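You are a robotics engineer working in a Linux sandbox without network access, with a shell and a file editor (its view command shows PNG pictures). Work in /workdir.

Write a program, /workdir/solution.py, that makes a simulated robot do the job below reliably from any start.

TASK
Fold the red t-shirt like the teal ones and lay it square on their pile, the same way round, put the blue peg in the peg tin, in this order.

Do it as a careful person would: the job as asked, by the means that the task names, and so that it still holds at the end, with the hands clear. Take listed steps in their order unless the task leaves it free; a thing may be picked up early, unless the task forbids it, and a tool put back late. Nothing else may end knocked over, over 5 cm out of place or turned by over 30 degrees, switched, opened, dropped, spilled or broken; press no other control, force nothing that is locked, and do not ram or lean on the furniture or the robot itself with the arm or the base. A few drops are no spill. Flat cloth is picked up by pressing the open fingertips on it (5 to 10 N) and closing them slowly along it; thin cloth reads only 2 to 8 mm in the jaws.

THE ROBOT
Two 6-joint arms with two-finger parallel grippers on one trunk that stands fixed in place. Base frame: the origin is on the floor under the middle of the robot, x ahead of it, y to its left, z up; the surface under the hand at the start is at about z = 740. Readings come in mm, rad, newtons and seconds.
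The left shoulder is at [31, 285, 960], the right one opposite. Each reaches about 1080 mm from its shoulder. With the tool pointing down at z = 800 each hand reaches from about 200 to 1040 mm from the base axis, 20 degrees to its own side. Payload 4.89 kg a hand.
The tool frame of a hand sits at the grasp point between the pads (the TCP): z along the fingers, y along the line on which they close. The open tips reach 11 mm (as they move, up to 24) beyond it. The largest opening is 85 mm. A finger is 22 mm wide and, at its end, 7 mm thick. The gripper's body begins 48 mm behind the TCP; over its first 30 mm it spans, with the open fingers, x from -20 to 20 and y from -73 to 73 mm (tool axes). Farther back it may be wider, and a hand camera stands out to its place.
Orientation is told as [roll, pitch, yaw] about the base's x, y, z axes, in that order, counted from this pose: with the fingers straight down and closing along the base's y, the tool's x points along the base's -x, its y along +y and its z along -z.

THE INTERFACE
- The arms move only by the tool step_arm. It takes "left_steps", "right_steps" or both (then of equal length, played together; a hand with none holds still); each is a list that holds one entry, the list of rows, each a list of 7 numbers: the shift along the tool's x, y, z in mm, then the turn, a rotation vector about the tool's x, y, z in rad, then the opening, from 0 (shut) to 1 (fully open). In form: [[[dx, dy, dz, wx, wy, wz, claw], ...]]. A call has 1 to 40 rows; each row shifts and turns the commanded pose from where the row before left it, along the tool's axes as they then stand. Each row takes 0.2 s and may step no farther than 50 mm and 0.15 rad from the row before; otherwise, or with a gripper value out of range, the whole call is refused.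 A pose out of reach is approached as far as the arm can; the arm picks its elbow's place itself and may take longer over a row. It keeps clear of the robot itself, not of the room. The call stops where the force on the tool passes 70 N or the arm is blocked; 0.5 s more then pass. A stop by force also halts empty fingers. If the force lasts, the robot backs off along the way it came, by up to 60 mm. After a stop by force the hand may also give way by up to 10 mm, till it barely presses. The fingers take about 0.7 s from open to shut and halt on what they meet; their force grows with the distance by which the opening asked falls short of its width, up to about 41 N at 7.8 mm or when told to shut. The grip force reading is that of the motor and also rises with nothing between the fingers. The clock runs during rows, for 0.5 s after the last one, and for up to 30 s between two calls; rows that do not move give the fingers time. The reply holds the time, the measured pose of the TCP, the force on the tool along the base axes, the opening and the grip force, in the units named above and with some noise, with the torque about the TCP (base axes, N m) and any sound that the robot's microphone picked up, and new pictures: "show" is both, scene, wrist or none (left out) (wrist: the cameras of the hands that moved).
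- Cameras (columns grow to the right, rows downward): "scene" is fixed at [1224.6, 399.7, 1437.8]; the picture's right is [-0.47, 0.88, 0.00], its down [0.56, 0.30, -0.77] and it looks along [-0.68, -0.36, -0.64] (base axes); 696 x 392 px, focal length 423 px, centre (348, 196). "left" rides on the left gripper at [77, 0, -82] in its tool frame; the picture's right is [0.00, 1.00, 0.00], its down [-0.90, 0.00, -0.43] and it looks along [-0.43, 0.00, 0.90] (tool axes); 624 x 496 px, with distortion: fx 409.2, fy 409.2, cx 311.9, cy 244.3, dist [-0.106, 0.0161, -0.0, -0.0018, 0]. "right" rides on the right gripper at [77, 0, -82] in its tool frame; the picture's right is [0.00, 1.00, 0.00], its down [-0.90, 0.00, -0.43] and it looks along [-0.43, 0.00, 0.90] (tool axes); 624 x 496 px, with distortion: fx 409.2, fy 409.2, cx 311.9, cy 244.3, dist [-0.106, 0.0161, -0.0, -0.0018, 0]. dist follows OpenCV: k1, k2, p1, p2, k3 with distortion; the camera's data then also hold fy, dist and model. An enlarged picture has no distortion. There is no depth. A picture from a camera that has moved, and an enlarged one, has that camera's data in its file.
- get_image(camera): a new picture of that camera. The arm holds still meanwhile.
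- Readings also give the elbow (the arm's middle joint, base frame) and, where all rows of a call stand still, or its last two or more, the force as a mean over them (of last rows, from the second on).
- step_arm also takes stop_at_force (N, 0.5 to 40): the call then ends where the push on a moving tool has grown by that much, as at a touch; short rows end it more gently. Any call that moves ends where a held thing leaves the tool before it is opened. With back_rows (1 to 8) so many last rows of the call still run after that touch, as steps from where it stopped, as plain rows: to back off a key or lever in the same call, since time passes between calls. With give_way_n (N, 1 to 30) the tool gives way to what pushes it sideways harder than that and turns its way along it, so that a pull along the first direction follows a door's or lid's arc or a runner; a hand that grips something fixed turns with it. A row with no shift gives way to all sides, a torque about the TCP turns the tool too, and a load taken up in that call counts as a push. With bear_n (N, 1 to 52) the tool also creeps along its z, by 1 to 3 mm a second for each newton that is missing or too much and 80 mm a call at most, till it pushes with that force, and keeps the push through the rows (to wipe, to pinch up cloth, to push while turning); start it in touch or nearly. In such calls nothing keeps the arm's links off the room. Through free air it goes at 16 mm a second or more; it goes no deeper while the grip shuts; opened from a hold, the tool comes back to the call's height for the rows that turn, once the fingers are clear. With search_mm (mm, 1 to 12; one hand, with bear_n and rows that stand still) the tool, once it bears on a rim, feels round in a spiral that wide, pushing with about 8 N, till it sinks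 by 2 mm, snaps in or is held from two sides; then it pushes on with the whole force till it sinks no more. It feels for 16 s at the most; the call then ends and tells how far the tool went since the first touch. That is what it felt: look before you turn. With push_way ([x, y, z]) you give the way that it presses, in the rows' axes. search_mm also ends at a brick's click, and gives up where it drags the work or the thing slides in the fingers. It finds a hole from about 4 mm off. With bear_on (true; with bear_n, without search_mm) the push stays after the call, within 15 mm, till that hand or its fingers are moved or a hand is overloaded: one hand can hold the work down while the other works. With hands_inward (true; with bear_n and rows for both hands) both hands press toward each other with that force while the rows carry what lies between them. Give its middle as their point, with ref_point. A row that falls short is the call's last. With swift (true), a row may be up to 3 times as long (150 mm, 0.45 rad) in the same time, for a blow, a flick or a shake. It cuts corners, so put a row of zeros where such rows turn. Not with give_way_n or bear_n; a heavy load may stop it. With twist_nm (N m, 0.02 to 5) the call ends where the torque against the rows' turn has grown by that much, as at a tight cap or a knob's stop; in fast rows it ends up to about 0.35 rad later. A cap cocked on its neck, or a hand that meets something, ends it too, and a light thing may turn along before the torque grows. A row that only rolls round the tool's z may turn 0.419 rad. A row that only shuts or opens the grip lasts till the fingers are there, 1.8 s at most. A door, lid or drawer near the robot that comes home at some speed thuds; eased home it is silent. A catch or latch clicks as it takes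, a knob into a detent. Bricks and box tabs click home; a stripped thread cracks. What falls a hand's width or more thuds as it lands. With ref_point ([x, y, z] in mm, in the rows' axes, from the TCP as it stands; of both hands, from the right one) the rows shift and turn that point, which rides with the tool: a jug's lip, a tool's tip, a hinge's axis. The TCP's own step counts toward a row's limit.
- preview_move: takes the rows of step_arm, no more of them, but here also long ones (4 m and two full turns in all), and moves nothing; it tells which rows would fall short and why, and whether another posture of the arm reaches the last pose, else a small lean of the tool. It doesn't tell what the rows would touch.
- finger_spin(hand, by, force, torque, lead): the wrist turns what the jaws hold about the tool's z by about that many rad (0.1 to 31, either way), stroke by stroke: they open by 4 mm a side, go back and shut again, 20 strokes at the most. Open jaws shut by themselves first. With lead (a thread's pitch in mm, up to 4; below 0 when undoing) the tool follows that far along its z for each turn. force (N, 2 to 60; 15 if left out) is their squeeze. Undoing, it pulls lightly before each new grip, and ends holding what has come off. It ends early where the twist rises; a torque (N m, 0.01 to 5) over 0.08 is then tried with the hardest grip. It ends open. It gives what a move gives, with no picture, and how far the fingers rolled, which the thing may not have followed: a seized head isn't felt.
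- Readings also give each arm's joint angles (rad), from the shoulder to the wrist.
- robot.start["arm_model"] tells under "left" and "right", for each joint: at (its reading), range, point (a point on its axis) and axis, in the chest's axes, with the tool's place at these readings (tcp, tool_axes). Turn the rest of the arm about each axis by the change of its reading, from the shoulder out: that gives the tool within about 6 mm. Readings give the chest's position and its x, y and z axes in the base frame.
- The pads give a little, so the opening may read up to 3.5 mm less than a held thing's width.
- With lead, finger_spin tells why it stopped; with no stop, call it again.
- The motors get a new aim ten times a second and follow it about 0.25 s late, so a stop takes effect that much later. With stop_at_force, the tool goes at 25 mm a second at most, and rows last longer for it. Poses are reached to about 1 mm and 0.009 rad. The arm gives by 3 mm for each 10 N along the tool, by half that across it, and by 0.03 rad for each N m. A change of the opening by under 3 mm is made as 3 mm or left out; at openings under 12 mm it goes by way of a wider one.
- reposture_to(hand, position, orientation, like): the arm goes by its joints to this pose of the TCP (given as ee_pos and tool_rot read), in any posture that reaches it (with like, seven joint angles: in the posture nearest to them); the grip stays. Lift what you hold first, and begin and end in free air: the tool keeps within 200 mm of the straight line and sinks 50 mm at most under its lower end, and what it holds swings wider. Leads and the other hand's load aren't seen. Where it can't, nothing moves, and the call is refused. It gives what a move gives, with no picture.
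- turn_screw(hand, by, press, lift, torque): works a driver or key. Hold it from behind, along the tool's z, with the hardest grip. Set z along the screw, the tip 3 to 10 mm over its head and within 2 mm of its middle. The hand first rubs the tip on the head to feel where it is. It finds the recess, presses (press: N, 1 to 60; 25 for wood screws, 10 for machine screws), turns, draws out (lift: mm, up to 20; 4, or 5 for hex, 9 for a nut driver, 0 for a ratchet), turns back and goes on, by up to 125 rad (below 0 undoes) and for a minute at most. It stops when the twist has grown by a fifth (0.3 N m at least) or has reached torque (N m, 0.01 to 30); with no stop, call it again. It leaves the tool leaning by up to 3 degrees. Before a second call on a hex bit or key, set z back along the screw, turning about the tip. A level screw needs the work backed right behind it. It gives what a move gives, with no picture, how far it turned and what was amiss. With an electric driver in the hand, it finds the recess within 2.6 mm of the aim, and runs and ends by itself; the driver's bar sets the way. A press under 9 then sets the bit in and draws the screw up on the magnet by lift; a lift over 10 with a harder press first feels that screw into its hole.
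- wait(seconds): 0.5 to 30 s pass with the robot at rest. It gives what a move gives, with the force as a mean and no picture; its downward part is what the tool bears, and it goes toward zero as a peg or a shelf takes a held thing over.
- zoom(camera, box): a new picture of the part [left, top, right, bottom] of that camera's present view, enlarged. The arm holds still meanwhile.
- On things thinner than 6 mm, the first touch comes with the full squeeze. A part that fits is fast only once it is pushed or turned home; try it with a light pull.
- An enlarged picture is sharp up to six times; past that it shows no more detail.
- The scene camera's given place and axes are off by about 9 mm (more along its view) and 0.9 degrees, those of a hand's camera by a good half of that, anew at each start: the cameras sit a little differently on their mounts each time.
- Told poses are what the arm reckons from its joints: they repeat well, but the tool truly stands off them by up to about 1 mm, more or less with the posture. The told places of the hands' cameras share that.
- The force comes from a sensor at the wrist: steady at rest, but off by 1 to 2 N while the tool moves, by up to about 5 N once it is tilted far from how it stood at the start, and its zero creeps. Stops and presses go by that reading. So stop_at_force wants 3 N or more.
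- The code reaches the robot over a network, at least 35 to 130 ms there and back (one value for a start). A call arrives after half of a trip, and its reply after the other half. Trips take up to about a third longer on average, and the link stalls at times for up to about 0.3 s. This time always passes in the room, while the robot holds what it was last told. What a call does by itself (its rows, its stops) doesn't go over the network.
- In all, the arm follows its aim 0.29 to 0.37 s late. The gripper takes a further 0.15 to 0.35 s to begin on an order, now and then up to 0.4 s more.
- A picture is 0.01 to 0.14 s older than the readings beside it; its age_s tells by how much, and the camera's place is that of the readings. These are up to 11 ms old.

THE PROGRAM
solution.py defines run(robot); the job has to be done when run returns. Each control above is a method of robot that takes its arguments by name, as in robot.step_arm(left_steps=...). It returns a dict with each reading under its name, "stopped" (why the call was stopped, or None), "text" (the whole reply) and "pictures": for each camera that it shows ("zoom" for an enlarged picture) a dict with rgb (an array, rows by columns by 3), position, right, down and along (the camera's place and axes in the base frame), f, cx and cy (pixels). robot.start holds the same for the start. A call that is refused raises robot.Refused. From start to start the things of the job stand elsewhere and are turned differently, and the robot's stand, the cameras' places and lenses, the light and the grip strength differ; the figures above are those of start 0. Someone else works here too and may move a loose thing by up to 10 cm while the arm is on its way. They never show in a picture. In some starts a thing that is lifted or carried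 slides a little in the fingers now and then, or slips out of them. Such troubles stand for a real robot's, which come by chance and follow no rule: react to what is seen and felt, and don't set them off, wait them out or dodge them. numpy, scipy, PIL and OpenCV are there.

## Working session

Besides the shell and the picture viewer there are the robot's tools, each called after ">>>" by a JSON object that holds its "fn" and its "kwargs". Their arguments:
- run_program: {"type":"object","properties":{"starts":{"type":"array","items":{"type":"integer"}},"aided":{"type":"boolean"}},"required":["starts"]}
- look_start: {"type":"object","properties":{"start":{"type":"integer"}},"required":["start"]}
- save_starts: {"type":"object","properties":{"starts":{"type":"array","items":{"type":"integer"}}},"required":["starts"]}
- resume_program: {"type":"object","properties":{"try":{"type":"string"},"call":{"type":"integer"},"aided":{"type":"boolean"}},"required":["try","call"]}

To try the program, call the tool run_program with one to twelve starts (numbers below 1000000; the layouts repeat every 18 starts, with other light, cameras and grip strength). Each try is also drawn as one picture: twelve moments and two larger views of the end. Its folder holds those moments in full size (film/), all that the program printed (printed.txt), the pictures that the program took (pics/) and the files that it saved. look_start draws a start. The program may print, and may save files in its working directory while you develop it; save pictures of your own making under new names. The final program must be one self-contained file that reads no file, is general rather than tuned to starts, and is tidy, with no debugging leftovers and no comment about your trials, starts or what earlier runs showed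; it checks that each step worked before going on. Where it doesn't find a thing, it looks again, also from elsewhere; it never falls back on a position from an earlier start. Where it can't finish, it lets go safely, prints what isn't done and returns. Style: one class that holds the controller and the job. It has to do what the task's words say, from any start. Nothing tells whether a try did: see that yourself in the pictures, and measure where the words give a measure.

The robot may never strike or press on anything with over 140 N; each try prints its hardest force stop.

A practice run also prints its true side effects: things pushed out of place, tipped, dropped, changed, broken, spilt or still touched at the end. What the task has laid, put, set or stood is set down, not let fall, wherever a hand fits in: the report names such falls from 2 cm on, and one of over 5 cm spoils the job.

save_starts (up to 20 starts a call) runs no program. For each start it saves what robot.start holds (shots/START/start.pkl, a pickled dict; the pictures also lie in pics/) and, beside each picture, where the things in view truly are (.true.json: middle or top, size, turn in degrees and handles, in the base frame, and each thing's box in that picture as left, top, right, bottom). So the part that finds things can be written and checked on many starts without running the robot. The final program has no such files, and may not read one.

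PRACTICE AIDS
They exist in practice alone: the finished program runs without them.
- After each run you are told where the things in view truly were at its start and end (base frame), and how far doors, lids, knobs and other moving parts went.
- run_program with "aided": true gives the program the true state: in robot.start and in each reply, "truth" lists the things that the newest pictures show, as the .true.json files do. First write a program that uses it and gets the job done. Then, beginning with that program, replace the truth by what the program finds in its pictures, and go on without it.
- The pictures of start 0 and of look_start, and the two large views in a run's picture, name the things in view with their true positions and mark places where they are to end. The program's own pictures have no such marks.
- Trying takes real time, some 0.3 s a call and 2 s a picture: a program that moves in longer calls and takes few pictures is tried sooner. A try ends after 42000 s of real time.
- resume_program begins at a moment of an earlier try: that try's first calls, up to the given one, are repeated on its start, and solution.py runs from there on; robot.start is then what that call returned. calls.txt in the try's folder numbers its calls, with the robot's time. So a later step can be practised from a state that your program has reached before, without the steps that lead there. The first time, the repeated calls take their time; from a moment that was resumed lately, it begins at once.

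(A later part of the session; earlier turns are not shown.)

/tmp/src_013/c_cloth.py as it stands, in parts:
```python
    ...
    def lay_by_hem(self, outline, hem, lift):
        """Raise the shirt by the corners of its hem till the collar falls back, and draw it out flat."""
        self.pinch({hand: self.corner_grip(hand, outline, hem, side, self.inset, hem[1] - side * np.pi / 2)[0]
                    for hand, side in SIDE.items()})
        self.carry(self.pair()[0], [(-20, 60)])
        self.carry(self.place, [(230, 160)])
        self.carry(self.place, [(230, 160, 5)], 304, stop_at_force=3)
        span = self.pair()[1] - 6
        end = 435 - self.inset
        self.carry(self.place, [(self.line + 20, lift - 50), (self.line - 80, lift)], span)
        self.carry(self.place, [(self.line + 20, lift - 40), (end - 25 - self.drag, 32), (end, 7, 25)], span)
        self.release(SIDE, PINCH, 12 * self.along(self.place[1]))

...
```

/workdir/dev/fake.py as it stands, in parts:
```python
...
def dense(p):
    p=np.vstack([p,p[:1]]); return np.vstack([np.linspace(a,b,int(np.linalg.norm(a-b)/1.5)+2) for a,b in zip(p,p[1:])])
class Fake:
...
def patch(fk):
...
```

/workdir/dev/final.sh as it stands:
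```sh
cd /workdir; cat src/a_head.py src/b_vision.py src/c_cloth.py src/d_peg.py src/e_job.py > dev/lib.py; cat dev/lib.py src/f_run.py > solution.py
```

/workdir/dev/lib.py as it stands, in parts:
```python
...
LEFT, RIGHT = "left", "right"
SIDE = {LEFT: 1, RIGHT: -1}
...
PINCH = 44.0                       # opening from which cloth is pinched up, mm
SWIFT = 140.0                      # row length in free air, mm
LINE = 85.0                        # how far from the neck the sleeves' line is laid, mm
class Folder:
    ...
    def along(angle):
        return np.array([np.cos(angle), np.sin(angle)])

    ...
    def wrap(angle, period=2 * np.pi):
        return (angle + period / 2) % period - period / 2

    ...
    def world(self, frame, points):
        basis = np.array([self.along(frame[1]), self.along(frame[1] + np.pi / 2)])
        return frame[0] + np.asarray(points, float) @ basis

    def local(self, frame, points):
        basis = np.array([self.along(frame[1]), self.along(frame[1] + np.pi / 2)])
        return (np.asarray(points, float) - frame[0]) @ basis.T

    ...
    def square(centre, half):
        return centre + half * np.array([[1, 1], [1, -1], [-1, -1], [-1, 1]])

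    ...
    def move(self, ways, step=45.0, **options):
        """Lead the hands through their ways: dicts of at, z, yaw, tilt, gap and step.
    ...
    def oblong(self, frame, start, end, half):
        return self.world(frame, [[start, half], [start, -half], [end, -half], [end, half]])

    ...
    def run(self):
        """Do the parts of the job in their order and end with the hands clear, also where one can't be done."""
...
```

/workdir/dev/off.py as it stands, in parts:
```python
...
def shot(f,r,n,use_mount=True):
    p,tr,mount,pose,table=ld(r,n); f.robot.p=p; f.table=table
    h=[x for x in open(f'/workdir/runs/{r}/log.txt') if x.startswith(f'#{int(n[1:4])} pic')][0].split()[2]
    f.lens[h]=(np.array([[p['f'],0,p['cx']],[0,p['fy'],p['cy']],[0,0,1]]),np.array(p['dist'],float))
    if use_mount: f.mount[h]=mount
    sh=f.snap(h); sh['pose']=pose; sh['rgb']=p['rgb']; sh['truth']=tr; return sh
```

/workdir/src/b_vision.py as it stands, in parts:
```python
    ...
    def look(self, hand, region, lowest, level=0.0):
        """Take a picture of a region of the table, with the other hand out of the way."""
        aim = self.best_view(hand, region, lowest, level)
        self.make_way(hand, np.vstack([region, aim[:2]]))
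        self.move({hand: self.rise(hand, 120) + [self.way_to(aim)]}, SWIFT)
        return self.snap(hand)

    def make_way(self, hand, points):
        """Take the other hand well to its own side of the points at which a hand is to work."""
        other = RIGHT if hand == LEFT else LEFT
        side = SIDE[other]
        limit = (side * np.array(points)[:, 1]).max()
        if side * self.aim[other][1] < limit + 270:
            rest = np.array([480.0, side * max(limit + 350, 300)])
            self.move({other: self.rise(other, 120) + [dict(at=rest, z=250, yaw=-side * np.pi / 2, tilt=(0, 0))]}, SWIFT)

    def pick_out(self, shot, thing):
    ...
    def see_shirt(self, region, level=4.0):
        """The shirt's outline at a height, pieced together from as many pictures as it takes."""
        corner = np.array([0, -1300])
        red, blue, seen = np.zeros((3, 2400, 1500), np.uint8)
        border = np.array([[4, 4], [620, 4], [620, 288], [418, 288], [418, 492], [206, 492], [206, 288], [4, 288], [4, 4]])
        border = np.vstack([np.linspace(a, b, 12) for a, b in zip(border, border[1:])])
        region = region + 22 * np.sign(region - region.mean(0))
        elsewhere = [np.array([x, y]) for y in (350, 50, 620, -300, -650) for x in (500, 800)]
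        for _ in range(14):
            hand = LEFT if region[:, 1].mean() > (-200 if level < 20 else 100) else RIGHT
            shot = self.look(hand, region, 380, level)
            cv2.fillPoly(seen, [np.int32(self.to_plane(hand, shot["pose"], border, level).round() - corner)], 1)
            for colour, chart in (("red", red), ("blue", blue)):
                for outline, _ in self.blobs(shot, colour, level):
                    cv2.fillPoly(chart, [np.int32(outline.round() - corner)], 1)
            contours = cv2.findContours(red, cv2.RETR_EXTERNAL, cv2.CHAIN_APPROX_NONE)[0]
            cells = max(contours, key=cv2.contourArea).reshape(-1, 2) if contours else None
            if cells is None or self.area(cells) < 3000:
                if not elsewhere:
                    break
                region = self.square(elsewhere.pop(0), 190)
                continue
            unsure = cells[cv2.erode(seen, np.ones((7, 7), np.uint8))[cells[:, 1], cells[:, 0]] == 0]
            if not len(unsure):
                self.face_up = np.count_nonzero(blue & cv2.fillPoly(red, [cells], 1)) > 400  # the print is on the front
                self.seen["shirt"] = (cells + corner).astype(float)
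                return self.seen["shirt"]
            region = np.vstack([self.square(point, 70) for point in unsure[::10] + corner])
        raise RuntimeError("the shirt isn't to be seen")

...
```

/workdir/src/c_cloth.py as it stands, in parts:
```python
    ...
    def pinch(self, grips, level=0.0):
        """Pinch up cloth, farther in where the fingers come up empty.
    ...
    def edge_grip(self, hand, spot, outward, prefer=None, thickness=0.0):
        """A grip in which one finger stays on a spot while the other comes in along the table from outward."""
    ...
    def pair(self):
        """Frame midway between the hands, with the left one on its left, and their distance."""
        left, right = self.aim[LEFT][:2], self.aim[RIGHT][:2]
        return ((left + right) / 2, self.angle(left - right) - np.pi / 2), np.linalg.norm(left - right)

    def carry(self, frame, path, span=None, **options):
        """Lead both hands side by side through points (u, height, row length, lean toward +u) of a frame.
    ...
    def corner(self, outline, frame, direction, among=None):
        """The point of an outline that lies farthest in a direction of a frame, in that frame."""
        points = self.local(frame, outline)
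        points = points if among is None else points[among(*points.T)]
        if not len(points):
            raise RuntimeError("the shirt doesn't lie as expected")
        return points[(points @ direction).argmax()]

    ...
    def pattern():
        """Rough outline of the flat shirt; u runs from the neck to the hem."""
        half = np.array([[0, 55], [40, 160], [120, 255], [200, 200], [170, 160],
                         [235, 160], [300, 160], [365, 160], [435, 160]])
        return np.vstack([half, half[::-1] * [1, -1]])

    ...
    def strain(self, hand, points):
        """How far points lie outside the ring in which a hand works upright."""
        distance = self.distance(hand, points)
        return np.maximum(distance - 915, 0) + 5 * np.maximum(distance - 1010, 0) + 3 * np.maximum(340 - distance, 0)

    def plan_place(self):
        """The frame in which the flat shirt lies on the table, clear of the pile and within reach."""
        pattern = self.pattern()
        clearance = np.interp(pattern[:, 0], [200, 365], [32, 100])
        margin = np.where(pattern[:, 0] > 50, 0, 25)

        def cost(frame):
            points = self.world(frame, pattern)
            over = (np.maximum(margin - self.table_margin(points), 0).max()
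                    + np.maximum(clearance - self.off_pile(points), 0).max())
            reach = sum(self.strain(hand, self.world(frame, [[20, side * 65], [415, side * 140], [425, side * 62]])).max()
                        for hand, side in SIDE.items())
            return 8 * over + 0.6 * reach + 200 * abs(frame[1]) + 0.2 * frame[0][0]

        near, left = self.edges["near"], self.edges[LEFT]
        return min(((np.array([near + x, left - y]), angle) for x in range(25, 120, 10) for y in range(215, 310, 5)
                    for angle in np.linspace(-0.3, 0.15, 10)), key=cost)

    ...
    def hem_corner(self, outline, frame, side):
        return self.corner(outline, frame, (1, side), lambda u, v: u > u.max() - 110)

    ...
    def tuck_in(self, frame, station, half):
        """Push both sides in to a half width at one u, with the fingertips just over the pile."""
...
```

```bash
cd /workdir; cat src/d_peg.py src/e_job.py src/f_run.py
```

```text
    # --------------------------------------------------------------------- peg

    def locate(self, thing):
        """Frame of the peg or the tin, seen from right above it."""
        outline = self.seen[thing]
        for _ in range(3):
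            centre = outline.mean(0)
            outline = self.find(RIGHT, thing, self.square(centre, 65), 280)
            if np.linalg.norm(outline.mean(0) - centre) < 30:
                break
        self.seen[thing] = outline
        return self.middle(outline, thing)

    def middle(self, outline, thing):
        frame = self.box(outline)[0]
        if thing == "peg":
            moments = cv2.moments(cv2.convexHull(outline.astype(np.float32)))
            frame = frame[0], np.arctan2(2 * moments["mu11"], moments["mu20"] - moments["mu02"]) / 2
            points = self.local(frame, outline)
            frame = self.world(frame, (points.min(0) + points.max(0)) / 2), frame[1]
        return frame

    def peg_in_tin(self):
        """Whether a picture from above shows the peg within the tin's rim."""
        tin = self.locate("tin")
        found = self.pick_out(self.snap(RIGHT), "peg")
        if found is None:
            return False
        self.seen["peg"] = found[0]
        return self.depth(self.seen["tin"], found[0].mean(0)) > 12 and np.linalg.norm(found[0].mean(0) - tin[0]) < 35

    def hover(self, thing, frame):
        """Bring the fingers across a thing, looking at it on the way in case it has been moved."""
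        for _ in range(4):
            stance = self.stance(RIGHT, frame[0], frame[1] + np.pi / 2)
            gap = OPEN if thing == "peg" else 0
            over = dict(stance, at=frame[0] + 30 * self.along(stance["yaw"]), z=130, gap=gap)
            self.move({RIGHT: self.rise(RIGHT, 110) + [over]}, SWIFT if thing == "peg" else 70)
            shot = self.snap(RIGHT)
            found = self.pick_out(shot, thing)
            if found is None or np.linalg.norm(self.middle(found[0], thing)[0] - frame[0]) < 18:
                return stance, found is not None
            frame = self.middle(found[0], thing)
        raise RuntimeError(f"the {thing} doesn't stay in place")

    def check_peg(self):
        if not 5 < self.gap(RIGHT) < 28:
            raise RuntimeError("the peg isn't in the fingers")

    def take_peg(self, shift):
        """Grip the peg across its length, a shift from its middle, and lift it."""
        stance, seen = self.hover("peg", self.locate("peg"))
        if not seen:
            raise RuntimeError("the peg is no longer where it was seen")
        stance["at"] = stance["at"] + shift * self.along(stance["yaw"])
        self.move({RIGHT: [dict(stance, z=75, gap=36), dict(z=40, step=25)]})
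        floor = self.touch(RIGHT, 1)
        if floor > 20:
            raise RuntimeError("a finger doesn't get down beside the peg")
        self.move({RIGHT: [dict(z=floor + 2.5), dict(gap=0)]})
        self.move({RIGHT: [dict(z=floor + 20, step=12), dict(z=120)]})
        self.check_peg()

    def stow_peg(self, shift):
        """Set the peg down in the tin and see that it lies there."""
        tin = self.locate("tin")
        self.take_peg(shift)
        stance, _ = self.hover("tin", tin)
        stance["at"] = stance["at"] + shift * self.along(stance["yaw"])
        self.move({RIGHT: [dict(stance, z=75), dict(z=45, step=20)]})
        floor = self.touch(RIGHT, 3)
        self.check_peg()
        self.move({RIGHT: [dict(z=floor + 1), dict(gap=30), dict(z=floor + 30, step=15), dict(z=130)]})
        if not self.peg_in_tin():
            raise RuntimeError("the peg isn't in the tin")

    # --------------------------------------------------------------------- job

    def on_pile(self, outline):
        return self.off_pile(self.box(outline)[0][0]) == 0

    def next_step(self, region):
        """Look at the shirt and take the step that its shape calls for; returns where it is to be looked for next."""
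        raised = self.on_pile(region)
        outline = self.see_shirt(region, self.pile_top + 20 if raised else 4)
        if self.on_pile(outline) != raised:
            return outline
        if raised:
            return self.square_up(outline)
        return self.spread(outline) if self.frame is None else self.fold(outline)

    def fold_shirt(self):
        """Spread the shirt, fold it and lay it on the pile; each look checks the step before it."""
        self.survey()
        self.find_pile()
        self.feel_pile()
        self.find_pile()
        self.place = self.plan_place()
        region, setbacks = self.seen["shirt"], 0
        for _ in range(28):
            try:
                region = self.next_step(region)
            except RuntimeError as trouble:
                setbacks += 1
                if setbacks > 6:
                    raise
                print(f"Looking at the shirt again: {trouble}.")
                self.let_go()
                region = self.seen["shirt"]
            if region is None:
                return
        raise RuntimeError("it doesn't come into shape")

    def put_peg_away(self):
        """Put the peg in the tin, with another grip where one doesn't do."""
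        for shift in (0, 0, 0, 18, -18):
            try:
                return self.stow_peg(shift)
            except RuntimeError as trouble:
                print(f"Looking for the peg again: {trouble}.")
                self.let_go()
        if not self.peg_in_tin():
            raise RuntimeError("the peg doesn't get into the tin")

    def run(self):
        """Do the parts of the job in their order and end with the hands clear, also where one can't be done."""
        parts = [("folding the red t-shirt onto the pile", self.fold_shirt),
                 ("putting the blue peg in the tin", self.put_peg_away)]
        try:
            while parts:
                parts[0][1]()
                parts.pop(0)
        except Exception as trouble:
            print(f"Not done: {' and '.join(name for name, _ in parts)} ({trouble}).")
        self.let_go()


def run(robot):
    Folder(robot).run()
```

```bash
cd /workdir; sed -i 's/cv2.fillPoly(red, \[cells\], 1)) > 400  # the print/cv2.fillPoly(red, [cells], 1)) > 250  # the print/' src/b_vision.py; grep -n "the print" src/b_vision.py; sh dev/final.sh; python -m pyflakes solution.py 2>&1 | head; python - <<'E'
import ast,re
src=open('solution.py').read()
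t=ast.parse(src)
cls=[n for n in t.body if isinstance(n,ast.ClassDef)][0]
defs={n.name for n in cls.body if isinstance(n,ast.FunctionDef)}
used=set(re.findall(r'self\.(\w+)',src))
assigned=set()
for n in ast.walk(t):
    if isinstance(n,ast.Attribute) and isinstance(n.ctx,ast.Store): assigned.add(n.attr)
print('unused',defs-used)
print('undefined',used-defs-assigned)
print('long',[(i+1,len(l)) for i,l in enumerate(src.split('\n')) if len(l)>125])
E
cat dev/fake.py | head -120
```

```text
180:                self.face_up = np.count_nonzero(blue & cv2.fillPoly(red, [cells], 1)) > 250  # the print is on the front
python3.13: No module named pyflakes
unused {'__init__', 'run'}
undefined set()
long [(583, 126), (841, 129), (847, 133), (937, 134), (991, 132)]
"""Kinematic dry run with made-up outlines: checks row limits, reach and code paths."""
import sys,json,pickle,os,numpy as np
from scipy.spatial.transform import Rotation as Rot
sys.path.insert(0,'/workdir'); import solution as S
R0=np.diag([-1.,1,-1])
GEO={0: (370, 457, 532, -211, 7, 842, 307), 1: (420, 208, 631, -462, -2, 843, 62), 4: (270, 559, 451, -106, 4, 716, 388), 5: (319, 608, 521, -66, 3, 706, 485), 6: (269, 659, 468, 27, 0, 651, 518), 7: (270, 459, 426, -181, 0, 743, 320), 8: (270, 460, 462, -169, 5, 767, 304), 9: (321, 509, 521, -156, -2, 776, 338), 10: (319, 509, 554, -133, -6, 779, 367), 12: (269, 558, 466, -117, -2, 752, 435), 13: (269, 459, 454, -187, 8, 757, 315), 16: (421, 610, 661, -13, -3, 873, 470), 11: (420, 505, 616, -116, -7, 906, 404), 2: (370,608,562,-36,-5,810,512), 3: (420,608,613,-49,-6,844,446), 14: (370,458,544,-183,-3,766,305), 15: (320,608,556,-16,-14,813,454), 17: (420, 508, 629, -165, -1, 876, 334)}
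def dense(p):
    p=np.vstack([p,p[:1]]); return np.vstack([np.linspace(a,b,int(np.linalg.norm(a-b)/1.5)+2) for a,b in zip(p,p[1:])])
class Fake:
    class Refused(Exception): pass
    def __init__(s,k):
        s.start=pickle.load(open(f'/workdir/shots/{k}/start.pkl','rb')); s.st=dict(s.start); s.st['text']=''; s.st['stopped']=None; s.k=k; s.worst={}
    def step_arm(s,swift=False,**kw):
        s.st=dict(s.st);m=3 if swift else 1; s.st['stopped']=None
        for h in('left','right'):
            if h+'_steps' not in kw: continue
            rows=kw[h+'_steps'][0]; assert 1<=len(rows)<=40
            p=np.array(s.st[h+'_ee_pos']);R=Rot.from_euler('xyz',s.st[h+'_tool_rot']).as_matrix()@R0
            for i,r in enumerate(rows):
                r=np.array(r); assert np.linalg.norm(r[:3])<=50*m and np.linalg.norm(r[3:6])<=.15*m and 0<=r[6]<=1,(h,r)
                p=p+R@r[:3];R=R@Rot.from_rotvec(r[3:6]).as_matrix()
                f=s.f; st=f.stretch(h,p,R); lean=np.arccos(min(1,-R[2,2])); roll=f.wrap(f.angle(-R[:,0])-f.heading(h,p-242*R[:,2]))
                w=s.worst.setdefault((f.robot.tag,h[0]),[0,0,0,9999]); w[:]=max(w[0],st),max(w[1],lean),max(w[2],abs(roll)),min(w[3],np.linalg.norm(p-242*R[:,2]-f.base[h]))
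                if 'stop_at_force' in kw and i>=len(rows)*0.4: s.st['stopped']='as much as was asked'; break
            s.st[h+'_ee_pos']=p.tolist();s.st[h+'_tool_rot']=Rot.from_matrix(R@R0).as_euler('xyz').tolist();s.st[h+'_gripper_width']=max(4,85*r[6])
        s.st['t']+=0.6+0.2*len(rows); return s.st
    def get_image(s,camera): return dict(s.st,pictures={camera:s.start['pictures'][camera]})
    def wait(s,seconds): return s.st
def patch(fk):
    n,l,px,py,pa,hx,hy=GEO[fk.k]; F=S.Folder
    def survey(f):
        fk.f=f; f.edges={'near':n,'left':l,'right':l-1228}; f.seen={'shirt':f.square(np.array([hx,hy]),100.)}
    def find_pile(f): f.pile=(np.array([px,py],float),np.radians(pa)); f.pile_size=np.array([222.,186]); f.pile_top=52
    def find(f,region,level=4):
        f.look('left' if level<20 else 'right',region,380,level); f.seen['shirt']=find2(f); return f.seen['shirt']
    def find2(f):
        t=f.robot.tag
        if t=='heap': f._N=np.array([hx-95.,hy-35]); return dense(f.world((f._N,0.4),[[0,0],[60,80],[230,10],[230,-15],[120,-80],[30,-50]]))
        if t=='swing':
            a=f._T; d=np.linalg.norm(a-f._N); return dense(f.world((f._N,f.angle(a-f._N)),[[0,0],[60,80],[d+10,10],[d+10,-15],[120,-80],[30,-50]]))
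        if t=='hang-out': return dense(f.world(f.place,np.array([[0,255],[50,160],[300,160],[300,-160],[50,-160],[0,-255]])+[95,0]))
        if t=='lay-by-hem': return dense(f.world(f.place,f.pattern()))
        if t=='fold-corner':
            p=f.pattern().astype(float); p[:,1]=np.where(p[:,0]>230,np.sign(p[:,1])*np.interp(p[:,0],[200,400],[160,80]),p[:,1]); return dense(f.world(f.place,p))
        if t=='fold-sleeve': return dense(f.world(f.place,[[0,93],[435,73],[435,-73],[0,-93]]))
        if t=='fold-in-half': return dense(f.world(f.place,np.array([[0,93],[222,88],[222,-88],[0,-93]])))
        return dense(f.oblong(f.pile,-112,112,95))
    sw=F._sw=getattr(F,'_sw',F.swing)
    def swing(f,*a): r=sw(f,*a); f._T=f.aim['left'][:2].copy(); return r
    F.survey,F.find_pile,F.feel_pile,F.see_shirt,F.swing=survey,find_pile,lambda f:None,find,swing
    F.stow_peg=lambda f:None
    F.blobs=lambda f,*a:[(f.square(f.pile[0],100),True)]
if __name__=='__main__':
    os.makedirs('/tmp/dry',exist_ok=True); os.chdir('/tmp/dry')
    for k in sys.argv[1:]:
        fk=Fake(int(k)); patch(fk); S.layout=lambda r:r.k; S.run(fk); f=fk.f
        print(k,'t',round(fk.st['t']),'place',(f.place[0]-[f.edges['near'],f.edges['left']]).round(),round(f.place[1],2),{k:np.round(v,2).tolist() for k,v in fk.worst.items() if v[0]>802 or v[1]>0.6 or v[2]>2.9 or v[3]<295})
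        print('   ',' '.join(l.split()[1][:6] for l in open('log.txt') if l.startswith('STEP')),f.place[0].round())
        if 'Traceback' in open('log.txt').read(): print(open('log.txt').read()[-900:])
```

```bash
cd /workdir; cat > dev/dry.py <<'E'
"""Dry run of the final file with made-up outlines."""
import sys,functools,traceback,numpy as np
sys.path.insert(0,'/workdir/dev'); sys.path.insert(0,'/workdir')
import fake, solution as S
F=S.Folder
steps=[]
def tagged(name):
    fn=getattr(F,name)
    def w(f,*a,**k):
        try: r=fn(f,*a,**k)
        except RuntimeError: raise
        except Exception: traceback.print_exc(); raise
        f.robot.tag={'swing':'swing','hang_out':'hang-out','lay_by_hem':'lay-by-hem','fold_corner':'fold-corner','fold_sleeve':'fold-sleeve','fold_in_half':'fold-in-half','lay_on_pile':'pile','tuck_in':'tucked','take_off_pile':'heap','stow_peg':'peg'}[name]
        steps.append(name); return r
    setattr(F,name,w)
for n in 'swing hang_out lay_by_hem fold_corner fold_sleeve fold_in_half lay_on_pile tuck_in take_off_pile stow_peg'.split(): tagged(n)
stow=F.stow_peg
for k in sys.argv[1:]:
    fk=fake.Fake(int(k)); fk.tag='heap'; fake.patch(fk); F.stow_peg=stow; steps.clear()
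    see=F.see_shirt; state={'n':0}
    def see2(f,region,level=4):
        o=see(f,region,level)
        if f.robot.tag=='pile':
            state['n']+=1
            if state['n']==1: o=fake.dense(f.oblong(f.pile,-112,112,95)+[30,0])
            if state['n']==2: o=fake.dense(f.oblong(f.pile,-112,112,105))
            if state['n']==3: o=fake.dense(f.oblong(f.pile,-112,112,95))
        if f.robot.tag=='tucked' and state['n']==2: o=fake.dense(f.oblong(f.pile,-152,152,95))
        f.seen['shirt']=o; return o
    F.see_shirt=see2
    def locate(f,thing):
        c=np.array([600.,-450]) if thing=='peg' else np.array([700.,-550])
        f.look('right',f.square(c,65),280); f.seen[thing]=fake.dense(f.square(c,45 if thing=='tin' else 10)); return c,0.3
    F.locate=locate
    F.pick_out=lambda f,shot,thing:(fake.dense(f.oblong((np.array([600.,-450]) if thing=='peg' and f.aim['right'][2]<140 else np.array([700.,-550]),0.3),-35,35,8)),True)
    F.check_peg=lambda f:None
    t0=F._t=getattr(F,'_t',F.touch)
    F.touch=lambda f,h,l:(t0(f,h,l),l+2)[1]
    S.run(fk); f=fk.f
    print(k,round(fk.st['t']),steps,{k:np.round(v,2).tolist() for k,v in fk.worst.items() if v[0]>802 or v[2]>2.9 or v[3]<295})
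E
python dev/dry.py 1 6 11 16
```

```text
1 363 ['swing', 'hang_out', 'lay_by_hem', 'fold_corner', 'fold_corner', 'fold_sleeve', 'fold_sleeve', 'fold_in_half', 'lay_on_pile', 'lay_on_pile', 'tuck_in', 'take_off_pile', 'swing', 'hang_out', 'lay_by_hem', 'fold_corner', 'fold_corner', 'fold_sleeve', 'fold_sleeve', 'fold_in_half', 'lay_on_pile', 'stow_peg'] {('fold-in-half', 'l'): [812.97, 1.22, 1.18, 587.8], ('pile', 'l'): [808.57, 1.23, 1.6, 526.27]}
6 317 ['swing', 'hang_out', 'lay_by_hem', 'fold_corner', 'fold_corner', 'fold_sleeve', 'fold_sleeve', 'fold_in_half', 'lay_on_pile', 'lay_on_pile', 'tuck_in', 'take_off_pile', 'swing', 'hang_out', 'lay_by_hem', 'fold_corner', 'fold_corner', 'fold_sleeve', 'fold_sleeve', 'fold_in_half', 'lay_on_pile', 'stow_peg'] {}
11 321 ['swing', 'hang_out', 'lay_by_hem', 'fold_corner', 'fold_corner', 'fold_sleeve', 'fold_sleeve', 'fold_in_half', 'lay_on_pile', 'lay_on_pile', 'tuck_in', 'take_off_pile', 'swing', 'hang_out', 'lay_by_hem', 'fold_corner', 'fold_corner', 'fold_sleeve', 'fold_sleeve', 'fold_in_half', 'lay_on_pile', 'stow_peg'] {}
16 322 ['swing', 'hang_out', 'lay_by_hem', 'fold_corner', 'fold_corner', 'fold_sleeve', 'fold_sleeve', 'fold_in_half', 'lay_on_pile', 'lay_on_pile', 'tuck_in', 'take_off_pile', 'swing', 'hang_out', 'lay_by_hem', 'fold_corner', 'fold_corner', 'fold_sleeve', 'fold_sleeve', 'fold_in_half', 'lay_on_pile', 'stow_peg'] {}
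```

```bash
cd /workdir; awk 'length>120 {print FILENAME":"FNR": "length}' src/*.py | wc -l;  awk 'length>120 {print FILENAME":"FNR": "$0}' src/*.py
```

```text
17
src/b_vision.py:119:             self.move({other: self.rise(other, 120) + [dict(at=rest, z=250, yaw=-side * np.pi / 2, tilt=(0, 0))]}, SWIFT)
src/b_vision.py:160:         border = np.array([[4, 4], [620, 4], [620, 288], [418, 288], [418, 492], [206, 492], [206, 288], [4, 288], [4, 4]])
src/b_vision.py:190:         mask = cv2.morphologyEx((shot["wood"] | shot["red"]).astype(np.uint8), cv2.MORPH_OPEN, np.ones((5, 5), np.uint8))
src/b_vision.py:283:         self.move({RIGHT: [dict(at=self.pile[0], z=150, tilt=(0, 0), gap=PINCH), dict(z=self.pile_top + 30, step=60)]}, SWIFT)
src/c_cloth.py:15:             grips = {hand: (dict(grips[hand][0], at=grips[hand][0]["at"] + shift), grips[hand][1] + shift, grips[hand][2])
src/c_cloth.py:127:             reach = sum(self.strain(hand, self.world(frame, [[20, side * 65], [415, side * 140], [425, side * 62]])).max()
src/c_cloth.py:178:                      yaw=stance["yaw"] + twist * share, tilt=(0, 0)) for share, height in ((0.33, 85), (0.66, 85), (1, 35))]
src/c_cloth.py:192:         self.carry(self.place, [(LINE + 400, 400), (LINE + 370, 330), (LINE + 20, 38), (LINE, 11, 30)], self.pair()[1] - 6)
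src/c_cloth.py:223:         self.pinch({hand: self.edge_grip(hand, self.world(hem, self.hem_corner(outline, hem, side) - (inset, side * inset)),
src/c_cloth.py:256:         tips = self.tips(outline) if hem is None else [self.world(hem, self.corner(outline, hem, (0, side))) for side in (1, -1)]
src/c_cloth.py:262:             if length < 415 or np.linalg.norm(self.local(self.place, [frame[0], hem[0]]) - [[0, 0], [length, 0]], axis=1).max() > 55:
src/c_cloth.py:286:         self.move({hand: [dict(at=point, z=z, step=30, tilt=lean * (i + 1) / len(path) * self.along(outward - np.pi / 2))
src/c_cloth.py:327:         u = np.mean([self.corner(outline, frame, (way, 0), lambda _, v: abs(v - side * 55) < 11)[0] for side in (1, -1)])
src/c_cloth.py:346:         """Peel the folded shirt off by its fold, at its near or far end, and draw it onto the pile from the far side."""
src/c_cloth.py:352:         self.carry(frame, [(held - way * 15, level + 50, 25), (tail + way * 50, level + hang - 20, 35), (tail + way * 30, clear, 35)])
src/c_cloth.py:379:         start, end, back = ({hand: self.world(frame, (station, side * (half + 11 + margin))) for hand, side in SIDE.items()}
src/c_cloth.py:406:             return self.tuck_in(frame, np.clip(stations[reach.max(axis=0).argmax()], 35, length - 40), min(half, width / 2 - 6) - 5)
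```

```bash
cd /workdir; cp -r src src_bak016; python - <<'E'
import re
def rep(fn,a,b):
    s=open(fn).read(); assert s.count(a)==1,(fn,a,s.count(a)); open(fn,'w').write(s.replace(a,b))
B='src/b_vision.py'; C='src/c_cloth.py'
rep(B,'''            rest = np.array([480.0, side * max(limit + 350, 300)])
            self.move({other: self.rise(other, 120) + [dict(at=rest, z=250, yaw=-side * np.pi / 2, tilt=(0, 0))]}, SWIFT)
''','''            rest = dict(at=(480, side * max(limit + 350, 300)), z=250, yaw=-side * np.pi / 2, tilt=(0, 0))
            self.move({other: self.rise(other, 120) + [rest]}, SWIFT)
''')
rep(B,'''        border = np.array([[4, 4], [620, 4], [620, 288], [418, 288], [418, 492], [206, 492], [206, 288], [4, 288], [4, 4]])
''','''        border = [(4, 4), (620, 4), (620, 288), (418, 288), (418, 492), (206, 492), (206, 288), (4, 288), (4, 4)]
''')
rep(B,'''        mask = cv2.morphologyEx((shot["wood"] | shot["red"]).astype(np.uint8), cv2.MORPH_OPEN, np.ones((5, 5), np.uint8))
''','''        mask = cv2.morphologyEx(np.uint8(shot["wood"] | shot["red"]), cv2.MORPH_OPEN, np.ones((5, 5), np.uint8))
''')
rep(B,'''        self.move({RIGHT: [dict(at=self.pile[0], z=150, tilt=(0, 0), gap=PINCH), dict(z=self.pile_top + 30, step=60)]}, SWIFT)
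''','''        over = dict(at=self.pile[0], z=150, tilt=(0, 0), gap=PINCH)
        self.move({RIGHT: [over, dict(z=self.pile_top + 30, step=60)]}, SWIFT)
''')
rep(C,'''            grips = {hand: (dict(grips[hand][0], at=grips[hand][0]["at"] + shift), grips[hand][1] + shift, grips[hand][2])
                     for hand, shift in shifts.items()}
''','''            grips = {hand: (dict(stance, at=stance["at"] + shifts[hand]), spot + shifts[hand], rise)
                     for hand, (stance, spot, rise) in grips.items() if hand in shifts}
''')
rep(C,'''            reach = sum(self.strain(hand, self.world(frame, [[20, side * 65], [415, side * 140], [425, side * 62]])).max()
                        for hand, side in SIDE.items())
''','''            reach = sum(self.strain(hand, self.world(frame, grips * [1, side])).max() for hand, side in SIDE.items())
''')
rep(C,'''        margin = np.where(pattern[:, 0] > 50, 0, 25)
''','''        margin = np.where(pattern[:, 0] > 50, 0, 25)
        grips = np.array([[20, 65], [415, 140], [425, 62]])
''')
rep(C,'''                     yaw=stance["yaw"] + twist * share, tilt=(0, 0)) for share, height in ((0.33, 85), (0.66, 85), (1, 35))]
''','''                     yaw=stance["yaw"] + twist * share, tilt=(0, 0))
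                for share, height in ((0.33, 85), (0.66, 85), (1, 35))]
''')
rep(C,'''        self.carry(self.place, [(LINE + 400, 400), (LINE + 370, 330), (LINE + 20, 38), (LINE, 11, 30)], self.pair()[1] - 6)
''','''        span = self.pair()[1] - 6
        self.carry(self.place, [(LINE + 400, 400), (LINE + 370, 330), (LINE + 20, 38), (LINE, 11, 30)], span)
''')
rep(C,'''        self.pinch({hand: self.edge_grip(hand, self.world(hem, self.hem_corner(outline, hem, side) - (inset, side * inset)),
                                         hem[1] + side * np.pi / 4, self.wrap(hem[1]) - side * np.pi / 2, 2)
                    for hand, side in SIDE.items()})
''','''        grips = {}
        for hand, side in SIDE.items():
            spot = self.world(hem, self.hem_corner(outline, hem, side) - (inset, side * inset))
            grips[hand] = self.edge_grip(hand, spot, hem[1] + side * np.pi / 4, self.wrap(hem[1]) - side * np.pi / 2, 2)
        self.pinch(grips)
''')
rep(C,'''        tips = self.tips(outline) if hem is None else [self.world(hem, self.corner(outline, hem, (0, side))) for side in (1, -1)]
''','''        if hem is None:
            tips = self.tips(outline)
        else:
            tips = [self.world(hem, self.corner(outline, hem, (0, side))) for side in (1, -1)]
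''')
rep(C,'''            if length < 415 or np.linalg.norm(self.local(self.place, [frame[0], hem[0]]) - [[0, 0], [length, 0]], axis=1).max() > 55:
''','''            astray = np.linalg.norm(self.local(self.place, [frame[0], hem[0]]) - [[0, 0], [length, 0]], axis=1).max()
            if length < 415 or astray > 55:
''')
rep(C,'''        self.move({hand: [dict(at=point, z=z, step=30, tilt=lean * (i + 1) / len(path) * self.along(outward - np.pi / 2))
''','''        tilt = lean * self.along(outward - np.pi / 2)
        self.move({hand: [dict(at=point, z=z, step=30, tilt=tilt * (i + 1) / len(path))
''')
rep(C,'''        u = np.mean([self.corner(outline, frame, (way, 0), lambda _, v: abs(v - side * 55) < 11)[0] for side in (1, -1)])
        u -= way * inset
''','''        ends = [self.corner(outline, frame, (way, 0), lambda _, v: abs(v - side * 55) < 11)[0] for side in (1, -1)]
        u = np.mean(ends) - way * inset
''')
rep(C,'''"""Peel the folded shirt off by its fold, at its near or far end, and draw it onto the pile from the far side."""''','''"""Peel the folded shirt off by its fold, at its near or far end, and draw it onto the pile."""''')
rep(C,'''        self.carry(frame, [(held - way * 15, level + 50, 25), (tail + way * 50, level + hang - 20, 35), (tail + way * 30, clear, 35)])
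''','''        self.carry(frame, [(held - way * 15, level + 50, 25), (tail + way * 50, level + hang - 20, 35),
                           (tail + way * 30, clear, 35)])
''')
rep(C,'''        start, end, back = ({hand: self.world(frame, (station, side * (half + 11 + margin))) for hand, side in SIDE.items()}
                            for margin in (55, 0, 25))
''','''        start, end, back = ({hand: self.world(frame, (station, side * (half + margin))) for hand, side in SIDE.items()}
                            for margin in (66, 11, 36))
''')
rep(C,'''            return self.tuck_in(frame, np.clip(stations[reach.max(axis=0).argmax()], 35, length - 40), min(half, width / 2 - 6) - 5)
''','''            widest = np.clip(stations[reach.max(axis=0).argmax()], 35, length - 40)
            return self.tuck_in(frame, widest, min(half, width / 2 - 6) - 5)
''')
E
awk 'length>120 {print FILENAME":"FNR": "$0}' src/*.py; sh dev/final.sh; python dev/dry.py 1 6
```

```text
1 363 ['swing', 'hang_out', 'lay_by_hem', 'fold_corner', 'fold_corner', 'fold_sleeve', 'fold_sleeve', 'fold_in_half', 'lay_on_pile', 'lay_on_pile', 'tuck_in', 'take_off_pile', 'swing', 'hang_out', 'lay_by_hem', 'fold_corner', 'fold_corner', 'fold_sleeve', 'fold_sleeve', 'fold_in_half', 'lay_on_pile', 'stow_peg'] {('fold-in-half', 'l'): [812.97, 1.22, 1.18, 587.8], ('pile', 'l'): [808.57, 1.23, 1.6, 526.27]}
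6 317 ['swing', 'hang_out', 'lay_by_hem', 'fold_corner', 'fold_corner', 'fold_sleeve', 'fold_sleeve', 'fold_in_half', 'lay_on_pile', 'lay_on_pile', 'tuck_in', 'take_off_pile', 'swing', 'hang_out', 'lay_by_hem', 'fold_corner', 'fold_corner', 'fold_sleeve', 'fold_sleeve', 'fold_in_half', 'lay_on_pile', 'stow_peg'] {}
```

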